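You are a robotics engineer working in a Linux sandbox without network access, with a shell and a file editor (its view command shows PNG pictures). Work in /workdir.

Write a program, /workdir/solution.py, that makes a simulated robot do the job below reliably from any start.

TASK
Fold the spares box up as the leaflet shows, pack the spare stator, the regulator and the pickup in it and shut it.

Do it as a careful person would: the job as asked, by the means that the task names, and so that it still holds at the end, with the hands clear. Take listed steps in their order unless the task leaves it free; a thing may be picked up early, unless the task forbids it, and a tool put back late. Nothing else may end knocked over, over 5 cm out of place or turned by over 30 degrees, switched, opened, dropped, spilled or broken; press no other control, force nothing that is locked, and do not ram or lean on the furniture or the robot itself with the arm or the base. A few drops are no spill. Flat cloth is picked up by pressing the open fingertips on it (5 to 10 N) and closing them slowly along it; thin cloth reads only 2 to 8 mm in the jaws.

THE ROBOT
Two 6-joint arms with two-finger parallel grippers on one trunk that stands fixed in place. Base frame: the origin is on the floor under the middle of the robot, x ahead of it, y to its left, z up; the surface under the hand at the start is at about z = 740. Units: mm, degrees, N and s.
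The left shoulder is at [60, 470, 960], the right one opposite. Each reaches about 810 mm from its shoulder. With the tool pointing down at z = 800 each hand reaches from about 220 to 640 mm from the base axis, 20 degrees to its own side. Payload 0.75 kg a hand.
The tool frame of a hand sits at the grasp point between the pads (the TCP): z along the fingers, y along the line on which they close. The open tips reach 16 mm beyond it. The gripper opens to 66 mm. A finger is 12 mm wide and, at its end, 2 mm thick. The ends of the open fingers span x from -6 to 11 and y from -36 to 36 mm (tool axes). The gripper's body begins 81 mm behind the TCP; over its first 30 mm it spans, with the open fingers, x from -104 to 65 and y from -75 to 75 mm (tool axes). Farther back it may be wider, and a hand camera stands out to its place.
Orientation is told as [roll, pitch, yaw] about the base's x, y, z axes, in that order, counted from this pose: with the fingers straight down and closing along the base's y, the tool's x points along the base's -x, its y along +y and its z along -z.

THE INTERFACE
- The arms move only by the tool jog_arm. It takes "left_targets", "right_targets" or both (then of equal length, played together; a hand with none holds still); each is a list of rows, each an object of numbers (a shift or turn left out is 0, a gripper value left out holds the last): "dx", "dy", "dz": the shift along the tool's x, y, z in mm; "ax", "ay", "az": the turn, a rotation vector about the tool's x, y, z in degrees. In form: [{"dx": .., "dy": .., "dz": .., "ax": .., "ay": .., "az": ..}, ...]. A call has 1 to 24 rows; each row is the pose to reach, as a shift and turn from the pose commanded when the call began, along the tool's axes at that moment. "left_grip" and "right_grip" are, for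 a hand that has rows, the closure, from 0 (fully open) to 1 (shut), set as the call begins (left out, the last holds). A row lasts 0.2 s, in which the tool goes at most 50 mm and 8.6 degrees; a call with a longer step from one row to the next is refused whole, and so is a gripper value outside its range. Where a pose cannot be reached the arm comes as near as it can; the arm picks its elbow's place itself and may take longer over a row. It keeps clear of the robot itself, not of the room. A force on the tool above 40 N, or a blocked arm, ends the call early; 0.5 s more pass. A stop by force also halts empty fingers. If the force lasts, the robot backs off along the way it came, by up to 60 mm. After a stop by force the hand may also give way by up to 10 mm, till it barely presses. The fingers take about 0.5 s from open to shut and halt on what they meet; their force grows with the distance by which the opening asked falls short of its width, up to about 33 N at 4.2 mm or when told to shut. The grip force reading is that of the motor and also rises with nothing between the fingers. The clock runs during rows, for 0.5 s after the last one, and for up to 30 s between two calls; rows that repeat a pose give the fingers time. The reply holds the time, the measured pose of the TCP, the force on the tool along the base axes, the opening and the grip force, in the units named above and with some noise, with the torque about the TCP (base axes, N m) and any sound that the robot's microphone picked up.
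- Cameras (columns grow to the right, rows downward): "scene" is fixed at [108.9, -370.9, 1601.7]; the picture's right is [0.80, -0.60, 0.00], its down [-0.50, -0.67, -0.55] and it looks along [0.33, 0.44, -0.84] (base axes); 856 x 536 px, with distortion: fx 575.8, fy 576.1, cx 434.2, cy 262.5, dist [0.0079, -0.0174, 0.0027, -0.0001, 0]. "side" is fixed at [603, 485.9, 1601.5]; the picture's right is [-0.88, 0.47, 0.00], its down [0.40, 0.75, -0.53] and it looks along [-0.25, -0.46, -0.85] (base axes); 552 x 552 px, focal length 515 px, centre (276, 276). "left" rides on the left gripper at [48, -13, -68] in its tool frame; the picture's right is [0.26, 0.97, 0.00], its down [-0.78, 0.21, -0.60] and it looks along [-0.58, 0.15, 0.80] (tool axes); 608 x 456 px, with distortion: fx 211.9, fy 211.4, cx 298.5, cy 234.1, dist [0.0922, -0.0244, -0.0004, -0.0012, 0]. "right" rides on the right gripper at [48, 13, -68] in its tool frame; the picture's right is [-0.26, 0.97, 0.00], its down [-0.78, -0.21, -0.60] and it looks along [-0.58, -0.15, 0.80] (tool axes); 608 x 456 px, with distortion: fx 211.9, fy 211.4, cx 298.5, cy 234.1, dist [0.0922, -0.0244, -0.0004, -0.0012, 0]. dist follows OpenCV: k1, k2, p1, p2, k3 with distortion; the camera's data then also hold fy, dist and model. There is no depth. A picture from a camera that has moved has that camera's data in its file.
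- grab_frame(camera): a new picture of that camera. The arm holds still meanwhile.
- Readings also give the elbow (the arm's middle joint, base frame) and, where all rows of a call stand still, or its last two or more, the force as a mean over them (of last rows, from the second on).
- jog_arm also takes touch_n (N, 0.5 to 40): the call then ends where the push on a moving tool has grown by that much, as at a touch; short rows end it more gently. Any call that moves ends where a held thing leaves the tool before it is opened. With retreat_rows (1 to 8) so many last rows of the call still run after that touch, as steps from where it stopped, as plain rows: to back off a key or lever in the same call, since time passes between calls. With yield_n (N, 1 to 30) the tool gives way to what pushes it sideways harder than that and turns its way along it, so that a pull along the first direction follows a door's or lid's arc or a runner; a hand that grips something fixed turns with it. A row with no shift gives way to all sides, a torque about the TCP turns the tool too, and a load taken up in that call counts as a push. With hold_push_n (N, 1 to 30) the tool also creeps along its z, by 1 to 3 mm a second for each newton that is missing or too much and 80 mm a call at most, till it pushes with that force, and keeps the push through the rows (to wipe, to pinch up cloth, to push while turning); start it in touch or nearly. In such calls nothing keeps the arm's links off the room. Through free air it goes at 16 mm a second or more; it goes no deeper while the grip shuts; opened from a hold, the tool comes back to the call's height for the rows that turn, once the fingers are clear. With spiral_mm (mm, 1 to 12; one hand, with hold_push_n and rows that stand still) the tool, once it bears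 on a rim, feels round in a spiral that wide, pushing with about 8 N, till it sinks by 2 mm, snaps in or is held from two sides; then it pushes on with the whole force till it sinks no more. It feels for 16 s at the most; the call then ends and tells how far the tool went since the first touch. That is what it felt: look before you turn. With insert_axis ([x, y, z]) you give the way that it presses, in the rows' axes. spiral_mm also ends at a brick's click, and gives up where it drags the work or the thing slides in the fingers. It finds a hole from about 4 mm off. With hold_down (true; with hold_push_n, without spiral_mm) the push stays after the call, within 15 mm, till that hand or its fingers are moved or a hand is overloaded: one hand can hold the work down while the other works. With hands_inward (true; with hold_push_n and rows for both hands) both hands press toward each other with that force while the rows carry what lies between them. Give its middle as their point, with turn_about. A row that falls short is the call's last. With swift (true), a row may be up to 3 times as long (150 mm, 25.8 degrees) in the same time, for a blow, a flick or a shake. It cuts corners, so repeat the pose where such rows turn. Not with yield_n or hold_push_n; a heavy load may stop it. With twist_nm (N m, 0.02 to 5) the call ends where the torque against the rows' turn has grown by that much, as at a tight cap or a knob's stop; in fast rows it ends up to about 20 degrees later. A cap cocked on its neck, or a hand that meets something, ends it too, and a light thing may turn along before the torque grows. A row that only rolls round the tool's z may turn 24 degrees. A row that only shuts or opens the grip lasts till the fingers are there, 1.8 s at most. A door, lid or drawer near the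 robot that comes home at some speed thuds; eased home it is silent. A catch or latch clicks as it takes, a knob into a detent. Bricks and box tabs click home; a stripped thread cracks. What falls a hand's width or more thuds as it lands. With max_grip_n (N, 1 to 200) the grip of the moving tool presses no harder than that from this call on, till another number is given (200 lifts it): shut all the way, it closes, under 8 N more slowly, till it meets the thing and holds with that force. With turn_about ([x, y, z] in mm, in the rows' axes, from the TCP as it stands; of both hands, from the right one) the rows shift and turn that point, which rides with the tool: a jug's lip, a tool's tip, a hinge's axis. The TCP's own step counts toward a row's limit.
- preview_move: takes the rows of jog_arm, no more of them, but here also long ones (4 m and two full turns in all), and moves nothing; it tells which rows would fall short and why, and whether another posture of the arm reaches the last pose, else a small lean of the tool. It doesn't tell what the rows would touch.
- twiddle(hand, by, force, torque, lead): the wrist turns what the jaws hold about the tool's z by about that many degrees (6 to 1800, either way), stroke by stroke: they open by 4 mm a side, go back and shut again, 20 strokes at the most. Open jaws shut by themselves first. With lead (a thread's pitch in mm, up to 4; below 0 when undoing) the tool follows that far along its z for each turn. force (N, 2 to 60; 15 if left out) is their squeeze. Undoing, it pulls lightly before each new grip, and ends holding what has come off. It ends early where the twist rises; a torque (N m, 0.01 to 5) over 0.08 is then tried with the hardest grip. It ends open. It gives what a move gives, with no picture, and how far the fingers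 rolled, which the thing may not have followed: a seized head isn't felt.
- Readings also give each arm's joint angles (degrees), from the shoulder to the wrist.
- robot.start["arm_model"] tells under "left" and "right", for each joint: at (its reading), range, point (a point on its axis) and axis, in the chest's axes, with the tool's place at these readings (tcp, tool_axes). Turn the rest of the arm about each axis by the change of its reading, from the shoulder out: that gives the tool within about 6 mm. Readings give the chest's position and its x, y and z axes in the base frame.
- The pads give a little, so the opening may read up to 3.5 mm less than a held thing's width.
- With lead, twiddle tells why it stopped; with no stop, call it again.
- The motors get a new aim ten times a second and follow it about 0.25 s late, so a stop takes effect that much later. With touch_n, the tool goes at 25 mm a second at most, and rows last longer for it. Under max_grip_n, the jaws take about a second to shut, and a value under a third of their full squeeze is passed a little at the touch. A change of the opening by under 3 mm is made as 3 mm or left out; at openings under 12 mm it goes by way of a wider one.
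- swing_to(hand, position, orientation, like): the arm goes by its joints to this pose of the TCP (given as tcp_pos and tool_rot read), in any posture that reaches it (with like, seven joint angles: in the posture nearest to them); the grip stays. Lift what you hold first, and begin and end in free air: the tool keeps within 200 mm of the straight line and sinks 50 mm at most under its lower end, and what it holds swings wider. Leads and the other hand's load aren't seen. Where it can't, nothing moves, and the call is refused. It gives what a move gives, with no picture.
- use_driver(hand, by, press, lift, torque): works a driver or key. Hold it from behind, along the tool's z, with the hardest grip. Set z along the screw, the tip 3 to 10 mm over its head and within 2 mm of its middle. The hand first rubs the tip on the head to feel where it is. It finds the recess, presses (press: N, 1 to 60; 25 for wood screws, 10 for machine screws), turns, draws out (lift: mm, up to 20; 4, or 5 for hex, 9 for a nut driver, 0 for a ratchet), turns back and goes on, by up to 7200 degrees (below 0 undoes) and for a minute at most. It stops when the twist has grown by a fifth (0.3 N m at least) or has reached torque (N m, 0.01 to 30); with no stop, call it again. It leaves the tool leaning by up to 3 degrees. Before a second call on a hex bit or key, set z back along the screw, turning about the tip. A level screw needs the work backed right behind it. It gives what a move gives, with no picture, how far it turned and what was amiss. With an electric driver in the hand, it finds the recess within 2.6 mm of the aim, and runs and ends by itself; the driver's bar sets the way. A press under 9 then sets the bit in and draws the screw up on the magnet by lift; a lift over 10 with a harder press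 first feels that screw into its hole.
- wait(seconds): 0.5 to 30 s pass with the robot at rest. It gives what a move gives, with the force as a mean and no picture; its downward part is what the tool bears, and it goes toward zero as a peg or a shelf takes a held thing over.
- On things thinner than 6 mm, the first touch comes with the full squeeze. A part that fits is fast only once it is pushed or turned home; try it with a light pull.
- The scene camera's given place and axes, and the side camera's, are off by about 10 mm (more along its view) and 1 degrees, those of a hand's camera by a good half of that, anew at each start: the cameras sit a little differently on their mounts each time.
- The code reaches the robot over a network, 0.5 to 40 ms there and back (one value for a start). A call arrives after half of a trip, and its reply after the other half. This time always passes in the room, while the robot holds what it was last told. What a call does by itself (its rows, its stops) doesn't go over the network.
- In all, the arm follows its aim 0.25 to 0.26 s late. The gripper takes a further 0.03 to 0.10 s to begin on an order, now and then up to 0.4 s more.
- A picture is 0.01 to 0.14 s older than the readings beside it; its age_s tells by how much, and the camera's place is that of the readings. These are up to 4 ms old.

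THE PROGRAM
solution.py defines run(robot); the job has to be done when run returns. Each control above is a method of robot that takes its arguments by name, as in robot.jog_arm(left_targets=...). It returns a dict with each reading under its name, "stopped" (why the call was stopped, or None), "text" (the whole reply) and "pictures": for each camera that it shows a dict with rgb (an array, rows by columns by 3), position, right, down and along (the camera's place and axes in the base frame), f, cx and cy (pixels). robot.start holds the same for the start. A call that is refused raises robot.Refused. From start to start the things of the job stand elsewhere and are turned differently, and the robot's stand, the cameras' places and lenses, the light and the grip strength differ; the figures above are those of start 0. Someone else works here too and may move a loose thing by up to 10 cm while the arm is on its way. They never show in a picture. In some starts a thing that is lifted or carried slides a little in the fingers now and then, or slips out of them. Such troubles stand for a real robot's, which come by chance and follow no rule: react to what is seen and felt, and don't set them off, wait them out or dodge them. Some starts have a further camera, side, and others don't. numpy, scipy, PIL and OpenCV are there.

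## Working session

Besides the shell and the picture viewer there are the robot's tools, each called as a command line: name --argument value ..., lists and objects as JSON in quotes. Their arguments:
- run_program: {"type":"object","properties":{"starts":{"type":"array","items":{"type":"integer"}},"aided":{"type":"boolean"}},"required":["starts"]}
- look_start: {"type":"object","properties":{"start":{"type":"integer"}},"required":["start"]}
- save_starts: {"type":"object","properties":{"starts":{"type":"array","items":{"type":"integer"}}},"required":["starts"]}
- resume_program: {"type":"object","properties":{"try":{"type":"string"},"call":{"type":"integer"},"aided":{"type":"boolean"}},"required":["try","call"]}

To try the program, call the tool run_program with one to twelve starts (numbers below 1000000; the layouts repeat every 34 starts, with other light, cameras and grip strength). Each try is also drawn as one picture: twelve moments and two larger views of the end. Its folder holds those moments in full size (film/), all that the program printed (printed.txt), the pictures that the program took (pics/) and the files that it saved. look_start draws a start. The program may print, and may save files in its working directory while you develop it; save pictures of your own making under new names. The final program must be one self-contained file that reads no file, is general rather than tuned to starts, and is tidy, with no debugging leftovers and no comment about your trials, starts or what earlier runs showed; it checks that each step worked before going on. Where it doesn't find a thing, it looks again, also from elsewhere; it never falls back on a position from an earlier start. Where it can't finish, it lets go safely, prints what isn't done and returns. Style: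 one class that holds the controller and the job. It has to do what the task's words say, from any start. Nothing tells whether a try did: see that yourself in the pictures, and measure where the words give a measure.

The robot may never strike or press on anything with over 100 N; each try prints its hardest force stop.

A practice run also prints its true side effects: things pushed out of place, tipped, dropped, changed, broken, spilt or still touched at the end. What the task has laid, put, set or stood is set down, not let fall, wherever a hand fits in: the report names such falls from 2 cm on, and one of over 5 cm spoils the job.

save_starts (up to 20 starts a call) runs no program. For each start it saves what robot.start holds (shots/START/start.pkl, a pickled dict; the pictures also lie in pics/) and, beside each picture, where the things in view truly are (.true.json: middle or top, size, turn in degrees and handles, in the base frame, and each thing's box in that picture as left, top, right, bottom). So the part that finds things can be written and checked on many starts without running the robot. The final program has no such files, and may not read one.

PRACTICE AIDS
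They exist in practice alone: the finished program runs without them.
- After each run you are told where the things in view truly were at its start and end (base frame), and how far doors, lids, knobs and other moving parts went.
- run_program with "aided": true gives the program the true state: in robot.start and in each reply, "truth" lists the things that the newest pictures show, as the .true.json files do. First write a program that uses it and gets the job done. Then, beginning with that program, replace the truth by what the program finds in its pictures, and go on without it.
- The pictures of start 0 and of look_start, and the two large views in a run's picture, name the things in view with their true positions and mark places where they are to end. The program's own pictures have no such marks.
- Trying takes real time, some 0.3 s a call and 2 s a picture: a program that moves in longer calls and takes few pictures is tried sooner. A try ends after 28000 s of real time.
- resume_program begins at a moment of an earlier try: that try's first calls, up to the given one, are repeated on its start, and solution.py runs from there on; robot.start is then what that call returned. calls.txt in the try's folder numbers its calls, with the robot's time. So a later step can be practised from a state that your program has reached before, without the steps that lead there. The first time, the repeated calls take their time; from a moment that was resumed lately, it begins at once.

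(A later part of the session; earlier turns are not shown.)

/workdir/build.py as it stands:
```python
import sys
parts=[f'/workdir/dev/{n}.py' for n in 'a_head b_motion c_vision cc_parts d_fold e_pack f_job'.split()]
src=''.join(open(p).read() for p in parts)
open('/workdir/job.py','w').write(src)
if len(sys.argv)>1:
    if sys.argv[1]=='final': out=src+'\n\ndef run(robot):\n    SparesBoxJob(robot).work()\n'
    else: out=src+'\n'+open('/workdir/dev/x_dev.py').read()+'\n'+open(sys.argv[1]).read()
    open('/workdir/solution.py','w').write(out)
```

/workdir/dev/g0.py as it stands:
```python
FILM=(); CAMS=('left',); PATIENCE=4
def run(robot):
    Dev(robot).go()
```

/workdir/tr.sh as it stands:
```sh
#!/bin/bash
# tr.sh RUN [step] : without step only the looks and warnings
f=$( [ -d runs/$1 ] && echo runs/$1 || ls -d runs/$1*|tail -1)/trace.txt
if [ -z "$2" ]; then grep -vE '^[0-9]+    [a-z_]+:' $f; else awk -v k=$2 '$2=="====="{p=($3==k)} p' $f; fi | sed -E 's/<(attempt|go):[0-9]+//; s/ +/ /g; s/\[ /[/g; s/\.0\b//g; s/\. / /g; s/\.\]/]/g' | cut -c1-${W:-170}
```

resume_program --try "063_start44" --call 600 --aided true

```text
start 44: the program ran to its end; ended at 1292 s after 236 calls; force stops 0; side effects: kit pickup was dropped, not set down; pickup was let fall 5 cm into its place; picture: runs/075_start44/film.png
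truly, at the start (base frame, mm): spares box middle [402.0, 144.0, 741.0], turned -1.0 degrees; spare stator middle [562.0, -126.0, 753.0], turned 50.0 degrees; spares box inside top [402.0, 146.0, 743.0], turned -1.0 degrees; regulator middle [425.0, -99.0, 751.0], turned 68.0 degrees; pickup middle [337.0, -192.0, 750.0], turned 164.0 degrees; spares box inner wall middle [399.0, -16.0, 741.0], turned to -0.0 degrees (shut 90.0, open 0.0); spares box wall top middle [400.0, 13.0, 741.0], turned to -0.0 degrees (shut 90.0, open 0.0); spares box left front ear middle [278.0, 44.0, 741.0], turned to -0.0 degrees (shut 90.0, open 0.0); spares box front wall middle [400.0, 42.0, 741.0], turned to -0.0 degrees (shut 90.0, open 0.0); spares box left side middle [280.0, 146.0, 741.0], turned to 0.0 degrees (shut 90.0, open 0.0); spares box right front ear middle [522.0, 39.0, 741.0], turned to -0.0 degrees (shut 90.0, open 0.0); spares box left back ear middle [282.0, 248.0, 741.0], turned to 0.0 degrees (shut 90.0, open 0.0); spares box back wall middle [404.0, 246.0, 741.0], turned to -0.0 degrees (shut 90.0, open 0.0); spares box right side middle [524.0, 142.0, 741.0], turned to 0.0 degrees (shut 90.0, open 0.0); spares box left lid wing middle [294.0, 348.0, 741.0], turned to 0.0 degrees (shut 90.0, open 0.0); spares box lid middle [406.0, 343.0, 741.0], turned to 0.0 degrees (shut 90.0, open 0.0)
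truly, at the end (base frame, mm): spares box middle [392.0, -80.0, 741.0], turned 2.0 degrees; spares box inside top [392.0, -78.0, 743.0], turned 2.0 degrees; spares box wall top middle [394.0, -154.0, 793.0], turned to 80.5 degrees (shut 90.0, open 0.0); spares box front wall middle [394.0, -157.0, 767.0], turned to 89.5 degrees (shut 90.0, open 0.0); spares box inner wall middle [393.0, -150.0, 769.0], turned to 98.6 degrees (shut 90.0, open 0.0); spares box lid flap middle [393.0, -145.0, 770.0], turned to 86.7 degrees (shut 90.0, open 0.0); spares box lid middle [391.0, -73.0, 792.0], turned to 93.0 degrees (shut 90.0, open 0.0); spares box left lid wing middle [299.0, -78.0, 772.0], turned to 88.0 degrees (shut 90.0, open 0.0); spares box left side middle [295.0, -83.0, 767.0], turned to 89.9 degrees (shut 90.0, open 0.0); spares box right lid wing middle [484.0, -74.0, 772.0], turned to 88.6 degrees (shut 90.0, open 0.0); spares box right side middle [488.0, -78.0, 767.0], turned to 89.5 degrees (shut 90.0, open 0.0); nozzle cap middle [376.0, -554.0, 757.0], turned 93.0 degrees; nozzle cap middle [310.0, -554.0, 757.0], turned 90.0 degrees; nozzle middle [460.0, -545.0, 764.0], turned 90.0 degrees; spares box back wall middle [390.0, -2.0, 767.0], turned to 87.5 degrees (shut 90.0, open 0.0); nozzle middle [460.0, -595.0, 764.0], turned 90.0 degrees
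truly, parts that move: spares box inner wall turns from 90 (shut) to 0 (open) degrees: -0 at the start, -0 to 110.1 on the way, 98.6 at the end; spares box wall top turns from 90 (shut) to 0 (open) degrees: -0 at the start, -0.6 to 98 on the way, 80.5 at the end; spares box left front ear turns from 90 (shut) to 0 (open) degrees: -0 at the start, -78.9 to 162.9 on the way, 89.6 at the end; spares box front wall turns from 90 (shut) to 0 (open) degrees: -0 at the start, -1.5 to 90.6 on the way, 89.5 at the end; spares box left side turns from 90 (shut) to 0 (open) degrees: 0 at the start, 0 to 161.7 on the way, 89.9 at the end; spares box right front ear turns from 90 (shut) to 0 (open) degrees: -0 at the start, -78.9 to 163.6 on the way, 89.6 at the end; spares box left back ear turns from 90 (shut) to 0 (open) degrees: 0 at the start, -78.9 to 163.5 on the way, 89.5 at the end; spares box back wall turns from 90 (shut) to 0 (open) degrees: -0 at the start, -2.7 to 90.5 on the way, 87.5 at the end
/workdir/runs/063_start44/ck_16.pkl
CASE j.drops(regulator=(46,-62,64),pickup=(44,-55,64)); j.fail_in('close_lid',11)
Trying to pack the regulator: test.
Trying to pack the pickup: test.
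Trying to shut the box: test.
DONE 836
```

```bash
cd /workdir; for r in 074 075; do echo == $r; W=150 ./tr.sh $r | grep -vE "L (search|pack|tow)|LETGO" | cut -c1-150; grep -E "pick:|put:.*w" runs/$r*/trace.txt | sed -E 's/ +/ /g' | grep pick: | cut -c1-120; done
```

```text
== 074
>> /workdir/runs/063_start54/ck_16.pkl
>> CASE j.drops(stator=(-38,-28,62),regulator=(46,-32,62)); j.fail_in('close_lid',8)
679 ===== 16 pack the stator ('stator',) 958.9 15:04
685 P stator 0.77 [556 -252] err -6,-7,-1 tilt 0
>> Trying to pack the stator: test.
719 S pickup 0.93 [466 -310] err -6,-3,-1 tilt 0 | regulator 0.80 [367 -260] err -6,-1,-1 tilt 0 | stator 0.66 [354 -110] err -3,-2,-1 tilt 0
727 S pickup 0.93 [466 -310] err -6,-3,-1 tilt 0 | regulator 0.80 [367 -260] err -6,-1,-1 tilt 0 | stator 0.68 [353 -109] err -4,-1,-1 tilt 0
734 P stator 0.57 [352 -113] err -5,-5,-2 tilt 0
751 P stator 0.61 [351 -90] err -3,-5,-3 tilt 0
751 ===== 17 pack the regulator ('regulator',) 1101.2 17:04
757 P regulator 0.84 [367 -262] err -6,-3,-1 tilt 0
>> Trying to pack the regulator: test.
790 S pickup 0.93 [466 -310] err -6,-3,-1 tilt 0 | regulator 0.82 [442 -112] err -2,-3,-1 tilt 0 | stator 0.46 [242 -316] err -112,-231,15 tilt 0
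797 P regulator 0.80 [441 -113] err -3,-4,1 tilt 0
821 P regulator 0.71 [440 -69] err -3,-2,0 tilt 0
821 ===== 18 pack the pickup ('pickup',) 1226.7 18:29
829 P pickup 0.87 [467 -313] err -5,-6,-3 tilt 0
847 P pickup 0.60 [436 -123] err -5,-6,-1 tilt 0
847 ===== 19 shut the box () 1265 18:52
859 L close_lid:1444<shut:1623 2 121 0.57 [394.1 -85.5 2.1] [394, -83] 2 
>> Trying to shut the box: test.
892 L close_lid:1444<shut:1623 2 127 0.62 [395.2 -85.1 1.6] [395, -82] 2 
929 L shut:1629 4 212 0.5 [396.3 -85.2 1.2] [396, -83] 2 back=87/87 lid=92/92
>> DONE 929
690 pick:1338<pack:1406 r tip [ 183. -173.7 8.9] miss [2.4 1.8 0.1] F [-1. 1. 2.] w 43.6
736 pick:1338<pack:1406 r tip [-16.9 -29.8 12. ] miss [0.2 1.2 0. ] F [0. 0. 2.] w 43.9
760 pick:1338<pack:1406 r tip [ -31.8 -176.2 4.9] miss [-0.6 0. 1. ] F [-1. 0. 1.] w 65.7
806 pick:1338<pack:1406 r tip [ 47.1 -26.8 11.1] miss [-0.5 -2.4 -2.1] F [-0. 0. 3.] w 66.0
833 pick:1338<pack:1406 r tip [ 64.4 -230. 7.2] miss [ 1.7 -0.3 -0.2] F [-0. -0. 2.] w 66.0
== 075
>> /workdir/runs/063_start44/ck_16.pkl
>> CASE j.drops(regulator=(46,-62,64),pickup=(44,-55,64)); j.fail_in('close_lid',11)
600 ===== 16 pack the stator ('stator',) 867.2 28:50
606 P stator 0.81 [558 -261] err 2,-2,1 tilt 0
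624 P stator 0.60 [351 -83] err 1,-3,0 tilt 0
624 ===== 17 pack the regulator ('regulator',) 899.8 29:13
630 P regulator 0.83 [449 -263] err 3,-3,1 tilt 0
>> Trying to pack the regulator: test.
661 S pickup 0.85 [340 -261] err 4,-2,0 tilt 0 | regulator 0.79 [445 -81] err 6,1,-180 tilt 180 | stator 0.30 [220 -216] err -130,-136,-22 tilt 0
666 P regulator 0.75 [442 -85] err 3,-3,-180 tilt 180
682 P regulator 0.74 [440 -71] err 3,-3,-179 tilt 180
682 ===== 18 pack the pickup ('pickup',) 1004.3 30:37
688 P pickup 0.83 [340 -262] err 4,-3,2 tilt 0
>> Trying to pack the pickup: test.
721 S pickup 0.69 [443 -136] err 6,-3,88 tilt 0 | stator 0.39 [200 -63] err -150,17,21 tilt 0 | regulator 0.37 [488 -192] err 51,-124,-81 tilt 180
729 S pickup 0.69 [443 -136] err 6,-3,88 tilt 0 | regulator 0.50 [536 -11] err 99,57,5 tilt 180 | stator 0.39 [200 -63] err -150,17,21 tilt 0
734 P pickup 0.74 [441 -136] err 4,-3,0 tilt 0
738 P pickup 0.65 [441 -135] err 4,-2,0 tilt 0
754 P pickup 0.71 [440 -122] err 4,-0,1 tilt 0
754 ===== 19 shut the box () 1135.2 32:29
766 L close_lid:1444<shut:1623 2 95 0.42 [394.3 -83.3 1.5] [392, -82] 1 
>> Trying to shut the box: test.
801 L close_lid:1444<shut:1623 2 121 0.58 [394.2 -79.1 1.9] [392, -78] 2 
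836 L shut:1629 4 195 0.42 [395.7 -81 1.6] [392, -80] 2 back=91/88 lid=82/93
>> DONE 836
611 pick:1338<pack:1406 r tip [ 185.7 -179.2 10.9] miss [ 0. -1.3 -1.9] F [1. 0. 0.] w 44.4
633 pick:1338<pack:1406 r tip [ 50.8 -180.6 5.3] miss [ 0.2 -0.1 0.7] F [-0. -0. 2.] w 65.9
668 pick:1338<pack:1406 r tip [44.9 -1.8 8.6] miss [ 1.9 -0.8 0.4] F [0. 0. 2.] w 65.9
690 pick:1338<pack:1406 r tip [ -59.2 -178.7 6.4] miss [1.2 0.5 0.7] F [ 0. -0. 2.] w 65.9
740 pick:1338<pack:1406 r tip [ 45.1 -51.2 13. ] miss [ 0.2 -1.6 -3. ] F [-2. -0. 6.] w 65.1
```

```bash
cd /workdir && python3 build.py dev/g0.py && cat > sm.sh <<'E'
#!/bin/bash
# sm.sh RUNPREFIX : one summary line a run, plus troubles
for d in runs/$1*; do echo "$d $(grep -c . $d/calls.txt) calls; $(grep 'L shut' $d/trace.txt 2>/dev/null | tail -1 | grep -o 'back=.*')"; grep -E "Trying|GAVE|Not done|Error" $d/printed.txt | cut -c1-140 | sed 's/^/     /'; grep -E '^[0-9]+ +! ' $d/trace.txt 2>/dev/null | grep -E "': (-[0-9]+|0)" | sed -E 's/ +/ /g' | cut -c1-120 | head -4; done
E
chmod +x sm.sh
```

```text
(no output)
```

run_program --starts '[53,55,56,57,58,59,60,61]' --aided true

```text
start 53: the program ran to its end; ended at 1069 s after 742 calls; force stops 0; side effects: none; picture: runs/076_start53/film.png
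truly, at the start (base frame, mm): spares box middle [354.0, 87.0, 741.0], turned 5.0 degrees; spare stator middle [615.0, -140.0, 753.0], turned -111.0 degrees; spares box inside top [354.0, 89.0, 743.0], turned 5.0 degrees; regulator middle [344.0, -241.0, 751.0], turned 101.0 degrees; pickup middle [382.0, -140.0, 750.0], turned -39.0 degrees; spares box back wall middle [345.0, 189.0, 741.0], turned to -0.0 degrees (shut 90.0, open 0.0); spares box left side middle [232.0, 77.0, 741.0], turned to 0.0 degrees (shut 90.0, open 0.0); spares box left back ear middle [224.0, 178.0, 741.0], turned to 0.0 degrees (shut 90.0, open 0.0); spares box front wall middle [363.0, -15.0, 741.0], turned to -0.0 degrees (shut 90.0, open 0.0); spares box right side middle [476.0, 98.0, 741.0], turned to 0.0 degrees (shut 90.0, open 0.0); spares box right back ear middle [467.0, 199.0, 741.0], turned to 0.0 degrees (shut 90.0, open 0.0); spares box lid middle [337.0, 286.0, 741.0], turned to 0.0 degrees (shut 90.0, open 0.0); spares box wall top middle [365.0, -43.0, 741.0], turned to -0.0 degrees (shut 90.0, open 0.0); spares box left front ear middle [241.0, -25.0, 741.0], turned to -0.0 degrees (shut 90.0, open 0.0); spares box left lid wing middle [226.0, 280.0, 741.0], turned to 0.0 degrees (shut 90.0, open 0.0); spares box inner wall middle [367.0, -72.0, 741.0], turned to -0.0 degrees (shut 90.0, open 0.0)
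truly, at the end (base frame, mm): spares box inside top [393.0, -83.0, 743.0], turned 2.0 degrees; spares box wall top middle [395.0, -158.0, 793.0], turned to 79.7 degrees (shut 90.0, open 0.0); spares box front wall middle [395.0, -161.0, 767.0], turned to 89.5 degrees (shut 90.0, open 0.0); spares box inner wall middle [395.0, -154.0, 769.0], turned to 99.4 degrees (shut 90.0, open 0.0); spares box lid flap middle [395.0, -151.0, 766.0], turned to 87.9 degrees (shut 90.0, open 0.0); spares box lid middle [393.0, -80.0, 790.0], turned to 92.3 degrees (shut 90.0, open 0.0); spares box left lid wing middle [300.0, -85.0, 770.0], turned to 88.0 degrees (shut 90.0, open 0.0); spares box left side middle [296.0, -88.0, 767.0], turned to 90.0 degrees (shut 90.0, open 0.0); spares box right lid wing middle [485.0, -79.0, 770.0], turned to 88.0 degrees (shut 90.0, open 0.0); spares box right side middle [489.0, -81.0, 767.0], turned to 89.9 degrees (shut 90.0, open 0.0); leaflet middle [668.0, 217.0, 873.0], turned -85.0 degrees; spares box back wall middle [390.0, -8.0, 767.0], turned to 90.0 degrees (shut 90.0, open 0.0); nozzle middle [410.0, -595.0, 764.0], turned 90.0 degrees; nozzle cap middle [326.0, -604.0, 757.0], turned 93.0 degrees; primer bottle middle [495.0, -625.0, 785.0], turned -90.0 degrees; nozzle middle [410.0, -645.0, 764.0], turned 90.0 degrees
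truly, parts that move: spares box back wall turns from 90 (shut) to 0 (open) degrees: -0 at the start, -4.9 to 90.5 on the way, 90 at the end; spares box left side turns from 90 (shut) to 0 (open) degrees: 0 at the start, 0 to 161.8 on the way, 90 at the end; spares box left back ear turns from 90 (shut) to 0 (open) degrees: 0 at the start, -78.9 to 164.6 on the way, 89.6 at the end; spares box front wall turns from 90 (shut) to 0 (open) degrees: -0 at the start, -3 to 90.6 on the way, 89.5 at the end; spares box right side turns from 90 (shut) to 0 (open) degrees: 0 at the start, 0 to 161 on the way, 89.9 at the end; spares box right back ear turns from 90 (shut) to 0 (open) degrees: 0 at the start, -78 to 163.7 on the way, 89.6 at the end; spares box lid turns from 90 (shut) to 0 (open) degrees: 0 at the start, -0.3 to 92.3 on the way, 92.3 at the end; spares box wall top turns from 90 (shut) to 0 (open) degrees: -0 at the start, -0.5 to 98.2 on the way, 79.7 at the end
DONE 742

start 55: the program ran to its end; ended at 1068 s after 736 calls; force stops 0; side effects: none; picture: runs/076_start55/film.png
truly, at the start (base frame, mm): spares box middle [342.0, 137.0, 741.0], turned 7.0 degrees; spare stator middle [545.0, -172.0, 753.0], turned 39.0 degrees; spares box inside top [341.0, 139.0, 743.0], turned 7.0 degrees; regulator middle [364.0, -158.0, 751.0], turned 154.0 degrees; pickup middle [423.0, -306.0, 750.0], turned 137.0 degrees; spares box left side middle [220.0, 121.0, 741.0], turned to 0.0 degrees (shut 90.0, open 0.0); spares box inner wall middle [362.0, -21.0, 741.0], turned to -0.0 degrees (shut 90.0, open 0.0); spares box left front ear middle [234.0, 20.0, 741.0], turned to -0.0 degrees (shut 90.0, open 0.0); spares box front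 wall middle [355.0, 36.0, 741.0], turned to -0.0 degrees (shut 90.0, open 0.0); spares box wall top middle [359.0, 7.0, 741.0], turned to -0.0 degrees (shut 90.0, open 0.0); spares box left back ear middle [207.0, 222.0, 741.0], turned to 0.0 degrees (shut 90.0, open 0.0); spares box back wall middle [328.0, 238.0, 741.0], turned to -0.0 degrees (shut 90.0, open 0.0); spares box right side middle [463.0, 153.0, 741.0], turned to 0.0 degrees (shut 90.0, open 0.0); spares box right front ear middle [476.0, 51.0, 741.0], turned to -0.0 degrees (shut 90.0, open 0.0); spares box right back ear middle [449.0, 254.0, 741.0], turned to 0.0 degrees (shut 90.0, open 0.0); spares box left lid wing middle [205.0, 323.0, 741.0], turned to 0.0 degrees (shut 90.0, open 0.0)
truly, at the end (base frame, mm): spares box middle [388.0, -96.0, 741.0], turned 1.0 degrees; spares box inside top [388.0, -94.0, 743.0], turned 1.0 degrees; spares box wall top middle [389.0, -169.0, 793.0], turned to 80.5 degrees (shut 90.0, open 0.0); spares box front wall middle [389.0, -172.0, 767.0], turned to 89.5 degrees (shut 90.0, open 0.0); spares box lid flap middle [389.0, -161.0, 774.0], turned to 88.0 degrees (shut 90.0, open 0.0); spares box inner wall middle [389.0, -165.0, 769.0], turned to 98.6 degrees (shut 90.0, open 0.0); spares box lid middle [388.0, -88.0, 794.0], turned to 91.6 degrees (shut 90.0, open 0.0); spares box left lid wing middle [295.0, -94.0, 774.0], turned to 88.0 degrees (shut 90.0, open 0.0); spares box left side middle [291.0, -97.0, 767.0], turned to 89.9 degrees (shut 90.0, open 0.0); spares box right lid wing middle [480.0, -90.0, 774.0], turned to 88.2 degrees (shut 90.0, open 0.0); spares box right side middle [485.0, -94.0, 767.0], turned to 89.8 degrees (shut 90.0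, open 0.0); spares box back wall middle [387.0, -18.0, 767.0], turned to 87.5 degrees (shut 90.0, open 0.0); leaflet middle [699.0, 155.0, 873.0], turned -88.0 degrees; nozzle middle [410.0, -695.0, 764.0], turned 90.0 degrees
truly, parts that move: spares box left side turns from 90 (shut) to 0 (open) degrees: 0 at the start, 0 to 161.5 on the way, 89.9 at the end; spares box inner wall turns from 90 (shut) to 0 (open) degrees: -0 at the start, -0 to 110.4 on the way, 98.6 at the end; spares box left front ear turns from 90 (shut) to 0 (open) degrees: -0 at the start, -78.9 to 163.3 on the way, 89.6 at the end; spares box front wall turns from 90 (shut) to 0 (open) degrees: -0 at the start, -2.2 to 90.6 on the way, 89.5 at the end; spares box wall top turns from 90 (shut) to 0 (open) degrees: -0 at the start, -0.6 to 98.4 on the way, 80.5 at the end; spares box left back ear turns from 90 (shut) to 0 (open) degrees: 0 at the start, -78.8 to 172 on the way, 89.6 at the end; spares box back wall turns from 90 (shut) to 0 (open) degrees: -0 at the start, -3.5 to 90.5 on the way, 87.5 at the end; spares box right side turns from 90 (shut) to 0 (open) degrees: 0 at the start, 0 to 161.1 on the way, 89.8 at the end
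DONE 736

start 56: the program ran to its end; ended at 1102 s after 740 calls; force stops 0; side effects: none; picture: runs/076_start56/film.png
truly, at the start (base frame, mm): spares box middle [389.0, 154.0, 741.0], turned -4.0 degrees; spare stator middle [407.0, -248.0, 753.0], turned -22.0 degrees; spares box inside top [389.0, 156.0, 743.0], turned -4.0 degrees; regulator middle [317.0, -140.0, 751.0], turned -121.0 degrees; pickup middle [508.0, -217.0, 750.0], turned -168.0 degrees; spares box left side middle [267.0, 163.0, 741.0], turned to 0.0 degrees (shut 90.0, open 0.0); spares box front wall middle [381.0, 52.0, 741.0], turned to -0.0 degrees (shut 90.0, open 0.0); spares box left front ear middle [260.0, 61.0, 741.0], turned to -0.0 degrees (shut 90.0, open 0.0); spares box wall top middle [379.0, 23.0, 741.0], turned to -0.0 degrees (shut 90.0, open 0.0); spares box back wall middle [396.0, 256.0, 741.0], turned to -0.0 degrees (shut 90.0, open 0.0); spares box inner wall middle [377.0, -5.0, 741.0], turned to -0.0 degrees (shut 90.0, open 0.0); spares box left back ear middle [274.0, 264.0, 741.0], turned to 0.0 degrees (shut 90.0, open 0.0); spares box right side middle [511.0, 145.0, 741.0], turned to 0.0 degrees (shut 90.0, open 0.0); spares box right front ear middle [503.0, 43.0, 741.0], turned to -0.0 degrees (shut 90.0, open 0.0); spares box right back ear middle [518.0, 247.0, 741.0], turned to 0.0 degrees (shut 90.0, open 0.0); spares box lid middle [403.0, 353.0, 741.0], turned to 0.0 degrees (shut 90.0, open 0.0)
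truly, at the end (base frame, mm): spares box middle [399.0, -82.0, 741.0], turned 2.0 degrees; spares box inside top [399.0, -80.0, 743.0], turned 2.0 degrees; spares box wall top middle [401.0, -155.0, 793.0], turned to 81.0 degrees (shut 90.0, open 0.0); spares box front wall middle [401.0, -159.0, 767.0], turned to 89.5 degrees (shut 90.0, open 0.0); spares box lid flap middle [401.0, -147.0, 773.0], turned to 87.8 degrees (shut 90.0, open 0.0); spares box inner wall middle [401.0, -151.0, 768.0], turned to 98.0 degrees (shut 90.0, open 0.0); spares box lid middle [399.0, -75.0, 793.0], turned to 91.8 degrees (shut 90.0, open 0.0); spares box left lid wing middle [306.0, -81.0, 774.0], turned to 88.0 degrees (shut 90.0, open 0.0); spares box left side middle [302.0, -85.0, 767.0], turned to 89.9 degrees (shut 90.0, open 0.0); spares box right lid wing middle [491.0, -75.0, 774.0], turned to 87.9 degrees (shut 90.0, open 0.0); spares box right side middle [495.0, -79.0, 767.0], turned to 89.7 degrees (shut 90.0, open 0.0); spares box back wall middle [397.0, -4.0, 767.0], turned to 87.4 degrees (shut 90.0, open 0.0); nozzle cap middle [376.0, -604.0, 757.0], turned 93.0 degrees; nozzle cap middle [310.0, -604.0, 757.0], turned 90.0 degrees; nozzle middle [460.0, -595.0, 764.0], turned 90.0 degrees; nozzle middle [460.0, -645.0, 764.0], turned 90.0 degrees
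truly, parts that move: spares box left side turns from 90 (shut) to 0 (open) degrees: 0 at the start, 0 to 161.8 on the way, 89.9 at the end; spares box front wall turns from 90 (shut) to 0 (open) degrees: -0 at the start, -3.8 to 90.6 on the way, 89.5 at the end; spares box left front ear turns from 90 (shut) to 0 (open) degrees: -0 at the start, -78.9 to 162.6 on the way, 89.6 at the end; spares box wall top turns from 90 (shut) to 0 (open) degrees: -0 at the start, -0.6 to 98.4 on the way, 81 at the end; spares box back wall turns from 90 (shut) to 0 (open) degrees: -0 at the start, -2.8 to 90.5 on the way, 87.4 at the end; spares box inner wall turns from 90 (shut) to 0 (open) degrees: -0 at the start, -0 to 107.4 on the way, 98 at the end; spares box left back ear turns from 90 (shut) to 0 (open) degrees: 0 at the start, -78.9 to 163.4 on the way, 89.4 at the end; spares box right side turns from 90 (shut) to 0 (open) degrees: 0 at the start, 0 to 160.8 on the way, 89.7 at the end
DONE 740

start 57: the program ran to its end; ended at 1226 s after 858 calls; force stops 0; side effects: none; picture: runs/076_start57/film.png
truly, at the start (base frame, mm): spares box middle [430.0, 122.0, 741.0], turned 3.0 degrees; spare stator middle [599.0, -248.0, 753.0], turned 130.0 degrees; spares box inside top [430.0, 123.0, 743.0], turned 3.0 degrees; regulator middle [348.0, -217.0, 751.0], turned -84.0 degrees; pickup middle [399.0, -141.0, 750.0], turned -99.0 degrees; spares box left side middle [308.0, 116.0, 741.0], turned to 0.0 degrees (shut 90.0, open 0.0); spares box left front ear middle [313.0, 13.0, 741.0], turned to -0.0 degrees (shut 90.0, open 0.0); spares box left back ear middle [303.0, 218.0, 741.0], turned to 0.0 degrees (shut 90.0, open 0.0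); spares box front wall middle [434.0, 19.0, 741.0], turned to -0.0 degrees (shut 90.0, open 0.0); spares box back wall middle [425.0, 224.0, 741.0], turned to -0.0 degrees (shut 90.0, open 0.0); spares box wall top middle [436.0, -9.0, 741.0], turned to -0.0 degrees (shut 90.0, open 0.0); spares box inner wall middle [437.0, -38.0, 741.0], turned to -0.0 degrees (shut 90.0, open 0.0); spares box right side middle [552.0, 127.0, 741.0], turned to 0.0 degrees (shut 90.0, open 0.0); spares box left lid wing middle [309.0, 319.0, 741.0], turned to 0.0 degrees (shut 90.0, open 0.0); spares box right front ear middle [556.0, 25.0, 741.0], turned to -0.0 degrees (shut 90.0, open 0.0); spares box lid middle [420.0, 321.0, 741.0], turned to 0.0 degrees (shut 90.0, open 0.0)
truly, at the end (base frame, mm): spares box middle [417.0, -80.0, 741.0], turned 5.0 degrees; spares box wall top middle [424.0, -153.0, 793.0], turned to 80.8 degrees (shut 90.0, open 0.0); spares box front wall middle [424.0, -156.0, 767.0], turned to 89.5 degrees (shut 90.0, open 0.0); spares box lid flap middle [423.0, -145.0, 773.0], turned to 87.8 degrees (shut 90.0, open 0.0); spares box inner wall middle [424.0, -149.0, 768.0], turned to 98.3 degrees (shut 90.0, open 0.0); spares box left lid wing middle [325.0, -84.0, 774.0], turned to 88.0 degrees (shut 90.0, open 0.0); spares box left side middle [321.0, -88.0, 767.0], turned to 90.1 degrees (shut 90.0, open 0.0); spares box lid middle [417.0, -73.0, 793.0], turned to 91.8 degrees (shut 90.0, open 0.0); spares box right lid wing middle [509.0, -68.0, 774.0], turned to 88.0 degrees (shut 90.0, open 0.0); spares box right side middle [514.0, -71.0, 767.0], turned to 89.9 degrees (shut 90.0, open 0.0); spares box back wall middle [411.0, -2.0, 767.0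], turned to 87.4 degrees (shut 90.0, open 0.0); nozzle cap middle [376.0, -604.0, 757.0], turned 93.0 degrees; nozzle cap middle [310.0, -604.0, 757.0], turned 90.0 degrees; nozzle middle [460.0, -595.0, 764.0], turned 90.0 degrees; nozzle middle [460.0, -645.0, 764.0], turned 90.0 degrees; primer bottle middle [545.0, -625.0, 785.0], turned -90.0 degrees
truly, parts that move: spares box left side turns from 90 (shut) to 0 (open) degrees: 0 at the start, 0 to 161.6 on the way, 90.1 at the end; spares box left front ear turns from 90 (shut) to 0 (open) degrees: -0 at the start, -78.9 to 164.8 on the way, 89.6 at the end; spares box left back ear turns from 90 (shut) to 0 (open) degrees: 0 at the start, -78.9 to 163.4 on the way, 89.5 at the end; spares box front wall turns from 90 (shut) to 0 (open) degrees: -0 at the start, -2.9 to 90.6 on the way, 89.5 at the end; spares box back wall turns from 90 (shut) to 0 (open) degrees: -0 at the start, -5.9 to 90.5 on the way, 87.4 at the end; spares box wall top turns from 90 (shut) to 0 (open) degrees: -0 at the start, -0.6 to 98.5 on the way, 80.8 at the end; spares box inner wall turns from 90 (shut) to 0 (open) degrees: -0 at the start, -0 to 110.2 on the way, 98.3 at the end; spares box right side turns from 90 (shut) to 0 (open) degrees: 0 at the start, 0 to 161.1 on the way, 89.9 at the end
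Trying to move the pickup out of the way: the jaws missed the pickup.
Trying to move the pickup out of the way: the pickup isn't where it was.
Trying to turn the ears in: the front ear- doesn't stay in.
DONE 858

start 58: the program ran to its end; ended at 1291 s after 905 calls; force stops 1, the hardest at 40 N; side effects: none; picture: runs/076_start58/film.png
truly, at the start (base frame, mm): spares box middle [405.0, 136.0, 741.0], turned 26.0 degrees; spare stator middle [536.0, -95.0, 753.0], turned 160.0 degrees; spares box inside top [404.0, 138.0, 743.0], turned 26.0 degrees; regulator middle [315.0, -99.0, 751.0], turned 115.0 degrees; pickup middle [334.0, -261.0, 750.0], turned 156.0 degrees; spares box back wall middle [359.0, 228.0, 741.0], turned to -0.0 degrees (shut 90.0, open 0.0); spares box left back ear middle [250.0, 173.0, 741.0], turned to 0.0 degrees (shut 90.0, open 0.0); spares box left side middle [295.0, 82.0, 741.0], turned to 0.0 degrees (shut 90.0, open 0.0); spares box right back ear middle [469.0, 282.0, 741.0], turned to 0.0 degrees (shut 90.0, open 0.0); spares box lid middle [316.0, 315.0, 741.0], turned to 0.0 degrees (shut 90.0, open 0.0); spares box right side middle [514.0, 191.0, 741.0], turned to 0.0 degrees (shut 90.0, open 0.0); spares box front wall middle [450.0, 45.0, 741.0], turned to -0.0 degrees (shut 90.0, open 0.0); spares box left lid wing middle [215.0, 268.0, 741.0], turned to 0.0 degrees (shut 90.0, open 0.0); spares box right lid wing middle [415.0, 367.0, 741.0], turned to 0.0 degrees (shut 90.0, open 0.0); spares box wall top middle [463.0, 19.0, 741.0], turned to -0.0 degrees (shut 90.0, open 0.0); spares box left front ear middle [341.0, -10.0, 741.0], turned to -0.0 degrees (shut 90.0, open 0.0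)
truly, at the end (base frame, mm): spares box middle [404.0, -81.0, 741.0], turned 0.0 degrees; spares box inside top [404.0, -79.0, 743.0], turned 0.0 degrees; spares box wall top middle [405.0, -154.0, 793.0], turned to 80.0 degrees (shut 90.0, open 0.0); spares box front wall middle [405.0, -158.0, 767.0], turned to 89.5 degrees (shut 90.0, open 0.0); spares box lid flap middle [404.0, -146.0, 774.0], turned to 88.1 degrees (shut 90.0, open 0.0); spares box inner wall middle [405.0, -151.0, 769.0], turned to 99.1 degrees (shut 90.0, open 0.0); spares box lid middle [404.0, -74.0, 794.0], turned to 91.5 degrees (shut 90.0, open 0.0); spares box left lid wing middle [312.0, -78.0, 774.0], turned to 90.8 degrees (shut 90.0, open 0.0); spares box left side middle [307.0, -82.0, 767.0], turned to 89.9 degrees (shut 90.0, open 0.0); spares box right lid wing middle [497.0, -77.0, 774.0], turned to 88.1 degrees (shut 90.0, open 0.0); nozzle middle [410.0, -545.0, 764.0], turned 90.0 degrees; spares box right side middle [501.0, -80.0, 767.0], turned to 89.8 degrees (shut 90.0, open 0.0); nozzle cap middle [326.0, -554.0, 757.0], turned 93.0 degrees; nozzle cap middle [260.0, -554.0, 757.0], turned 90.0 degrees; spares box back wall middle [403.0, -3.0, 767.0], turned to 87.6 degrees (shut 90.0, open 0.0); primer bottle middle [495.0, -575.0, 785.0], turned -90.0 degrees
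truly, parts that move: spares box back wall turns from 90 (shut) to 0 (open) degrees: -0 at the start, -2.7 to 90.6 on the way, 87.6 at the end; spares box left back ear turns from 90 (shut) to 0 (open) degrees: 0 at the start, -78.9 to 172 on the way, 90.9 at the end; spares box left side turns from 90 (shut) to 0 (open) degrees: 0 at the start, 0 to 161.8 on the way, 89.9 at the end; spares box right back ear turns from 90 (shut) to 0 (open) degrees: 0 at the start, -78.1 to 165 on the way, 90.7 at the end; spares box lid turns from 90 (shut) to 0 (open) degrees: 0 at the start, -0.3 to 92.6 on the way, 91.5 at the end; spares box right side turns from 90 (shut) to 0 (open) degrees: 0 at the start, 0 to 161 on the way, 89.8 at the end; spares box front wall turns from 90 (shut) to 0 (open) degrees: -0 at the start, -3.5 to 90.6 on the way, 89.5 at the end; spares box left lid wing turns from 90 (shut) to 0 (open) degrees: 0 at the start, 0 to 172 on the way, 90.8 at the end
Trying to fold the lid's flap and wings: a pose was out of reach.
Trying to fold the lid's flap and wings: stopped in row 4 (left hand): the force on the tool passed its limit at 40 N (the readings are from after the stop); the commanded pose is now the measured one.
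DONE 905

start 59: the program ran to its end; ended at 1149 s after 802 calls; force stops 0; side effects: none; picture: runs/076_start59/film.png
truly, at the start (base frame, mm): spares box middle [373.0, 216.0, 741.0], turned 12.0 degrees; spare stator middle [432.0, -44.0, 753.0], turned -68.0 degrees; spares box inside top [372.0, 217.0, 743.0], turned 12.0 degrees; regulator middle [432.0, -171.0, 751.0], turned -111.0 degrees; pickup middle [310.0, -70.0, 750.0], turned -145.0 degrees; spares box left side middle [253.0, 190.0, 741.0], turned to 0.0 degrees (shut 90.0, open 0.0); spares box left front ear middle [275.0, 90.0, 741.0], turned to -0.0 degrees (shut 90.0, open 0.0); spares box front wall middle [394.0, 116.0, 741.0], turned to -0.0 degrees (shut 90.0, open 0.0); spares box wall top middle [400.0, 87.0, 741.0], turned to -0.0 degrees (shut 90.0, open 0.0); spares box left back ear middle [232.0, 290.0, 741.0], turned to 0.0 degrees (shut 90.0, open 0.0); spares box back wall middle [351.0, 316.0, 741.0], turned to -0.0 degrees (shut 90.0, open 0.0); spares box inner wall middle [406.0, 60.0, 741.0], turned to -0.0 degrees (shut 90.0, open 0.0); spares box right side middle [492.0, 241.0, 741.0], turned to 0.0 degrees (shut 90.0, open 0.0); spares box right front ear middle [513.0, 141.0, 741.0], turned to -0.0 degrees (shut 90.0, open 0.0); spares box left lid wing middle [221.0, 390.0, 741.0], turned to 0.0 degrees (shut 90.0, open 0.0); spares box right back ear middle [471.0, 341.0, 741.0], turned to 0.0 degrees (shut 90.0, open 0.0)
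truly, at the end (base frame, mm): spares box middle [388.0, -89.0, 741.0], turned 3.0 degrees; spares box inside top [387.0, -88.0, 743.0], turned 3.0 degrees; spares box wall top middle [392.0, -163.0, 793.0], turned to 79.7 degrees (shut 90.0, open 0.0); spares box front wall middle [392.0, -166.0, 767.0], turned to 89.5 degrees (shut 90.0, open 0.0); spares box lid flap middle [391.0, -154.0, 774.0], turned to 88.1 degrees (shut 90.0, open 0.0); spares box inner wall middle [392.0, -159.0, 769.0], turned to 99.3 degrees (shut 90.0, open 0.0); spares box lid middle [387.0, -82.0, 794.0], turned to 91.4 degrees (shut 90.0, open 0.0); spares box left lid wing middle [295.0, -91.0, 775.0], turned to 88.1 degrees (shut 90.0, open 0.0); spares box left side middle [291.0, -95.0, 767.0], turned to 90.4 degrees (shut 90.0, open 0.0); spares box right lid wing middle [480.0, -80.0, 775.0], turned to 87.9 degrees (shut 90.0, open 0.0); spares box right side middle [484.0, -83.0, 767.0], turned to 89.5 degrees (shut 90.0, open 0.0); nozzle middle [410.0, -545.0, 764.0], turned 90.0 degrees; nozzle cap middle [326.0, -554.0, 757.0], turned 93.0 degrees; nozzle cap middle [260.0, -554.0, 757.0], turned 90.0 degrees; spares box back wall middle [383.0, -12.0, 767.0], turned to 87.4 degrees (shut 90.0, open 0.0); primer bottle middle [495.0, -575.0, 785.0], turned -90.0 degrees
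truly, parts that move: spares box left side turns from 90 (shut) to 0 (open) degrees: 0 at the start, 0 to 161.9 on the way, 90.4 at the end; spares box left front ear turns from 90 (shut) to 0 (open) degrees: -0 at the start, -78.9 to 164.6 on the way, 89.6 at the end; spares box front wall turns from 90 (shut) to 0 (open) degrees: -0 at the start, -2.9 to 90.7 on the way, 89.5 at the end; spares box wall top turns from 90 (shut) to 0 (open) degrees: -0 at the start, -0.6 to 98.6 on the way, 79.7 at the end; spares box left back ear turns from 90 (shut) to 0 (open) degrees: 0 at the start, -78.9 to 164 on the way, 89.5 at the end; spares box back wall turns from 90 (shut) to 0 (open) degrees: -0 at the start, -4.3 to 90.5 on the way, 87.4 at the end; spares box inner wall turns from 90 (shut) to 0 (open) degrees: -0 at the start, -0 to 111.7 on the way, 99.3 at the end; spares box right side turns from 90 (shut) to 0 (open) degrees: 0 at the start, 0 to 160.5 on the way, 89.5 at the end
DONE 802

start 60: the program ran to its end; ended at 1238 s after 885 calls; force stops 1, the hardest at 40 N; side effects: kit box front is still touched; kit box lid is still touched; picture: runs/076_start60/film.png
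truly, at the start (base frame, mm): spares box middle [379.0, 133.0, 741.0], turned -2.0 degrees; spare stator middle [486.0, -184.0, 753.0], turned -84.0 degrees; spares box inside top [379.0, 135.0, 743.0], turned -2.0 degrees; regulator middle [386.0, -225.0, 751.0], turned 98.0 degrees; pickup middle [379.0, -114.0, 750.0], turned -70.0 degrees; spares box back wall middle [383.0, 235.0, 741.0], turned to -0.0 degrees (shut 90.0, open 0.0); spares box right side middle [501.0, 129.0, 741.0], turned to 0.0 degrees (shut 90.0, open 0.0); spares box right back ear middle [505.0, 230.0, 741.0], turned to 0.0 degrees (shut 90.0, open 0.0); spares box left side middle [257.0, 138.0, 741.0], turned to 0.0 degrees (shut 90.0, open 0.0); spares box front wall middle [376.0, 31.0, 741.0], turned to -0.0 degrees (shut 90.0, open 0.0); spares box left back ear middle [261.0, 239.0, 741.0], turned to 0.0 degrees (shut 90.0, open 0.0); spares box lid middle [387.0, 332.0, 741.0], turned to 0.0 degrees (shut 90.0, open 0.0); spares box wall top middle [375.0, 2.0, 741.0], turned to -0.0 degrees (shut 90.0, open 0.0); spares box right front ear middle [498.0, 26.0, 741.0], turned to -0.0 degrees (shut 90.0, open 0.0); spares box left front ear middle [254.0, 35.0, 741.0], turned to -0.0 degrees (shut 90.0, open 0.0); spares box inner wall middle [373.0, -26.0, 741.0], turned to -0.0 degrees (shut 90.0, open 0.0)
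truly, at the end (base frame, mm): spares box middle [435.0, -96.0, 741.0], turned -3.0 degrees; spare stator middle [386.0, -104.0, 756.0], turned -92.0 degrees; regulator middle [481.0, -96.0, 754.0], turned 81.0 degrees; pickup middle [469.0, -154.0, 753.0], turned 177.0 degrees; spares box front wall middle [431.0, -172.0, 767.0], turned to 90.5 degrees (shut 90.0, open 0.0); spares box wall top middle [431.0, -168.0, 793.0], turned to 80.6 degrees (shut 90.0, open 0.0); spares box inner wall middle [432.0, -165.0, 768.0], turned to 98.5 degrees (shut 90.0, open 0.0); spares box left back ear middle [371.0, -23.0, 767.0], turned to 97.4 degrees (shut 90.0, open 0.0); spares box back wall middle [439.0, -19.0, 767.0], turned to 90.8 degrees (shut 90.0, open 0.0); spares box lid middle [437.0, -67.0, 846.0], turned to 40.4 degrees (shut 90.0, open 0.0); spares box left lid wing middle [340.0, -78.0, 836.0], turned to 79.3 degrees (shut 90.0, open 0.0); spares box left side middle [339.0, -91.0, 767.0], turned to 89.8 degrees (shut 90.0, open 0.0); spares box right back ear middle [507.0, -29.0, 767.0], turned to 96.5 degrees (shut 90.0, open 0.0); spares box lid flap middle [433.0, -134.0, 893.0], turned to 68.6 degrees (shut 90.0, open 0.0); spares box right lid wing middle [528.0, -88.0, 836.0], turned to 88.1 degrees (shut 90.0, open 0.0); spares box right side middle [532.0, -101.0, 767.0], turned to 89.8 degrees (shut 90.0, open 0.0)
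truly, parts that move: spares box back wall turns from 90 (shut) to 0 (open) degrees: -0 at the start, -3 to 90.8 on the way, 90.8 at the end; spares box right side turns from 90 (shut) to 0 (open) degrees: 0 at the start, 0 to 161.3 on the way, 89.8 at the end; spares box right back ear turns from 90 (shut) to 0 (open) degrees: 0 at the start, -78.9 to 163.7 on the way, 96.5 at the end; spares box left side turns from 90 (shut) to 0 (open) degrees: 0 at the start, 0 to 161.9 on the way, 89.8 at the end; spares box front wall turns from 90 (shut) to 0 (open) degrees: -0 at the start, -2.6 to 90.6 on the way, 90.5 at the end; spares box left back ear turns from 90 (shut) to 0 (open) degrees: 0 at the start, -78.9 to 162.1 on the way, 97.4 at the end; spares box lid turns from 90 (shut) to 0 (open) degrees: 0 at the start, -0.4 to 91.1 on the way, 40.4 at the end; spares box wall top turns from 90 (shut) to 0 (open) degrees: -0 at the start, -0.6 to 98.7 on the way, 80.6 at the end
Trying to turn the ears in: stopped in row 1 (right hand): the force on the tool passed its limit at 40 N (the readings are from after the stop); the commanded pose is now the measured one.
Trying to shut the box: a wing catches on a side.
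Trying to shut the box: a wing catches on a side.
Trying to shut the box: a wing catches on a side.
Trying to shut the box: a wing catches on a side.
GAVE UP 19 enough 885

start 61: the program ran to its end; ended at 986 s after 684 calls; force stops 0; side effects: none; picture: runs/076_start61/film.png
truly, at the start (base frame, mm): spares box middle [385.0, 11.0, 741.0], turned 21.0 degrees; spare stator middle [524.0, -324.0, 753.0], turned -143.0 degrees; spares box inside top [384.0, 13.0, 743.0], turned 21.0 degrees; regulator middle [374.0, -292.0, 751.0], turned 101.0 degrees; pickup middle [486.0, -209.0, 750.0], turned 10.0 degrees; spares box back wall middle [349.0, 107.0, 741.0], turned to -0.0 degrees (shut 90.0, open 0.0); spares box left side middle [270.0, -31.0, 741.0], turned to 0.0 degrees (shut 90.0, open 0.0); spares box left back ear middle [235.0, 64.0, 741.0], turned to 0.0 degrees (shut 90.0, open 0.0); spares box front wall middle [421.0, -84.0, 741.0], turned to -0.0 degrees (shut 90.0, open 0.0); spares box right side middle [499.0, 54.0, 741.0], turned to 0.0 degrees (shut 90.0, open 0.0); spares box right back ear middle [463.0, 150.0, 741.0], turned to 0.0 degrees (shut 90.0, open 0.0); spares box lid middle [315.0, 198.0, 741.0], turned to 0.0 degrees (shut 90.0, open 0.0); spares box wall top middle [431.0, -111.0, 741.0], turned to -0.0 degrees (shut 90.0, open 0.0); spares box left front ear middle [306.0, -127.0, 741.0], turned to -0.0 degrees (shut 90.0, open 0.0); spares box left lid wing middle [209.0, 162.0, 741.0], turned to 0.0 degrees (shut 90.0, open 0.0); spares box right lid wing middle [418.0, 240.0, 741.0], turned to 0.0 degrees (shut 90.0, open 0.0)
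truly, at the end (base frame, mm): spares box inside top [394.0, -86.0, 743.0], turned 1.0 degrees; spares box wall top middle [395.0, -161.0, 793.0], turned to 80.3 degrees (shut 90.0, open 0.0); spares box front wall middle [395.0, -164.0, 767.0], turned to 89.5 degrees (shut 90.0, open 0.0); spares box inner wall middle [395.0, -157.0, 769.0], turned to 98.7 degrees (shut 90.0, open 0.0); spares box lid middle [394.0, -83.0, 790.0], turned to 92.1 degrees (shut 90.0, open 0.0); spares box left lid wing middle [302.0, -86.0, 770.0], turned to 87.9 degrees (shut 90.0, open 0.0); spares box left side middle [298.0, -89.0, 767.0], turned to 89.5 degrees (shut 90.0, open 0.0); spares box right lid wing middle [487.0, -84.0, 770.0], turned to 88.3 degrees (shut 90.0, open 0.0); spares box right side middle [491.0, -86.0, 767.0], turned to 89.5 degrees (shut 90.0, open 0.0); spares box back wall middle [393.0, -11.0, 767.0], turned to 90.0 degrees (shut 90.0, open 0.0); leaflet middle [693.0, 198.0, 873.0], turned -99.0 degrees; nozzle middle [410.0, -695.0, 764.0], turned 90.0 degrees
truly, parts that move: spares box back wall turns from 90 (shut) to 0 (open) degrees: -0 at the start, -4.8 to 90.5 on the way, 90 at the end; spares box left side turns from 90 (shut) to 0 (open) degrees: 0 at the start, 0 to 161.7 on the way, 89.5 at the end; spares box left back ear turns from 90 (shut) to 0 (open) degrees: 0 at the start, -78.9 to 163.8 on the way, 89.6 at the end; spares box front wall turns from 90 (shut) to 0 (open) degrees: -0 at the start, -2.8 to 90.6 on the way, 89.5 at the end; spares box right side turns from 90 (shut) to 0 (open) degrees: 0 at the start, 0 to 161.3 on the way, 89.5 at the end; spares box right back ear turns from 90 (shut) to 0 (open) degrees: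 0 at the start, -78.8 to 164.4 on the way, 89.6 at the end; spares box lid turns from 90 (shut) to 0 (open) degrees: 0 at the start, -0.3 to 92.2 on the way, 92.1 at the end; spares box wall top turns from 90 (shut) to 0 (open) degrees: -0 at the start, -0.5 to 98.4 on the way, 80.3 at the end
DONE 684
```

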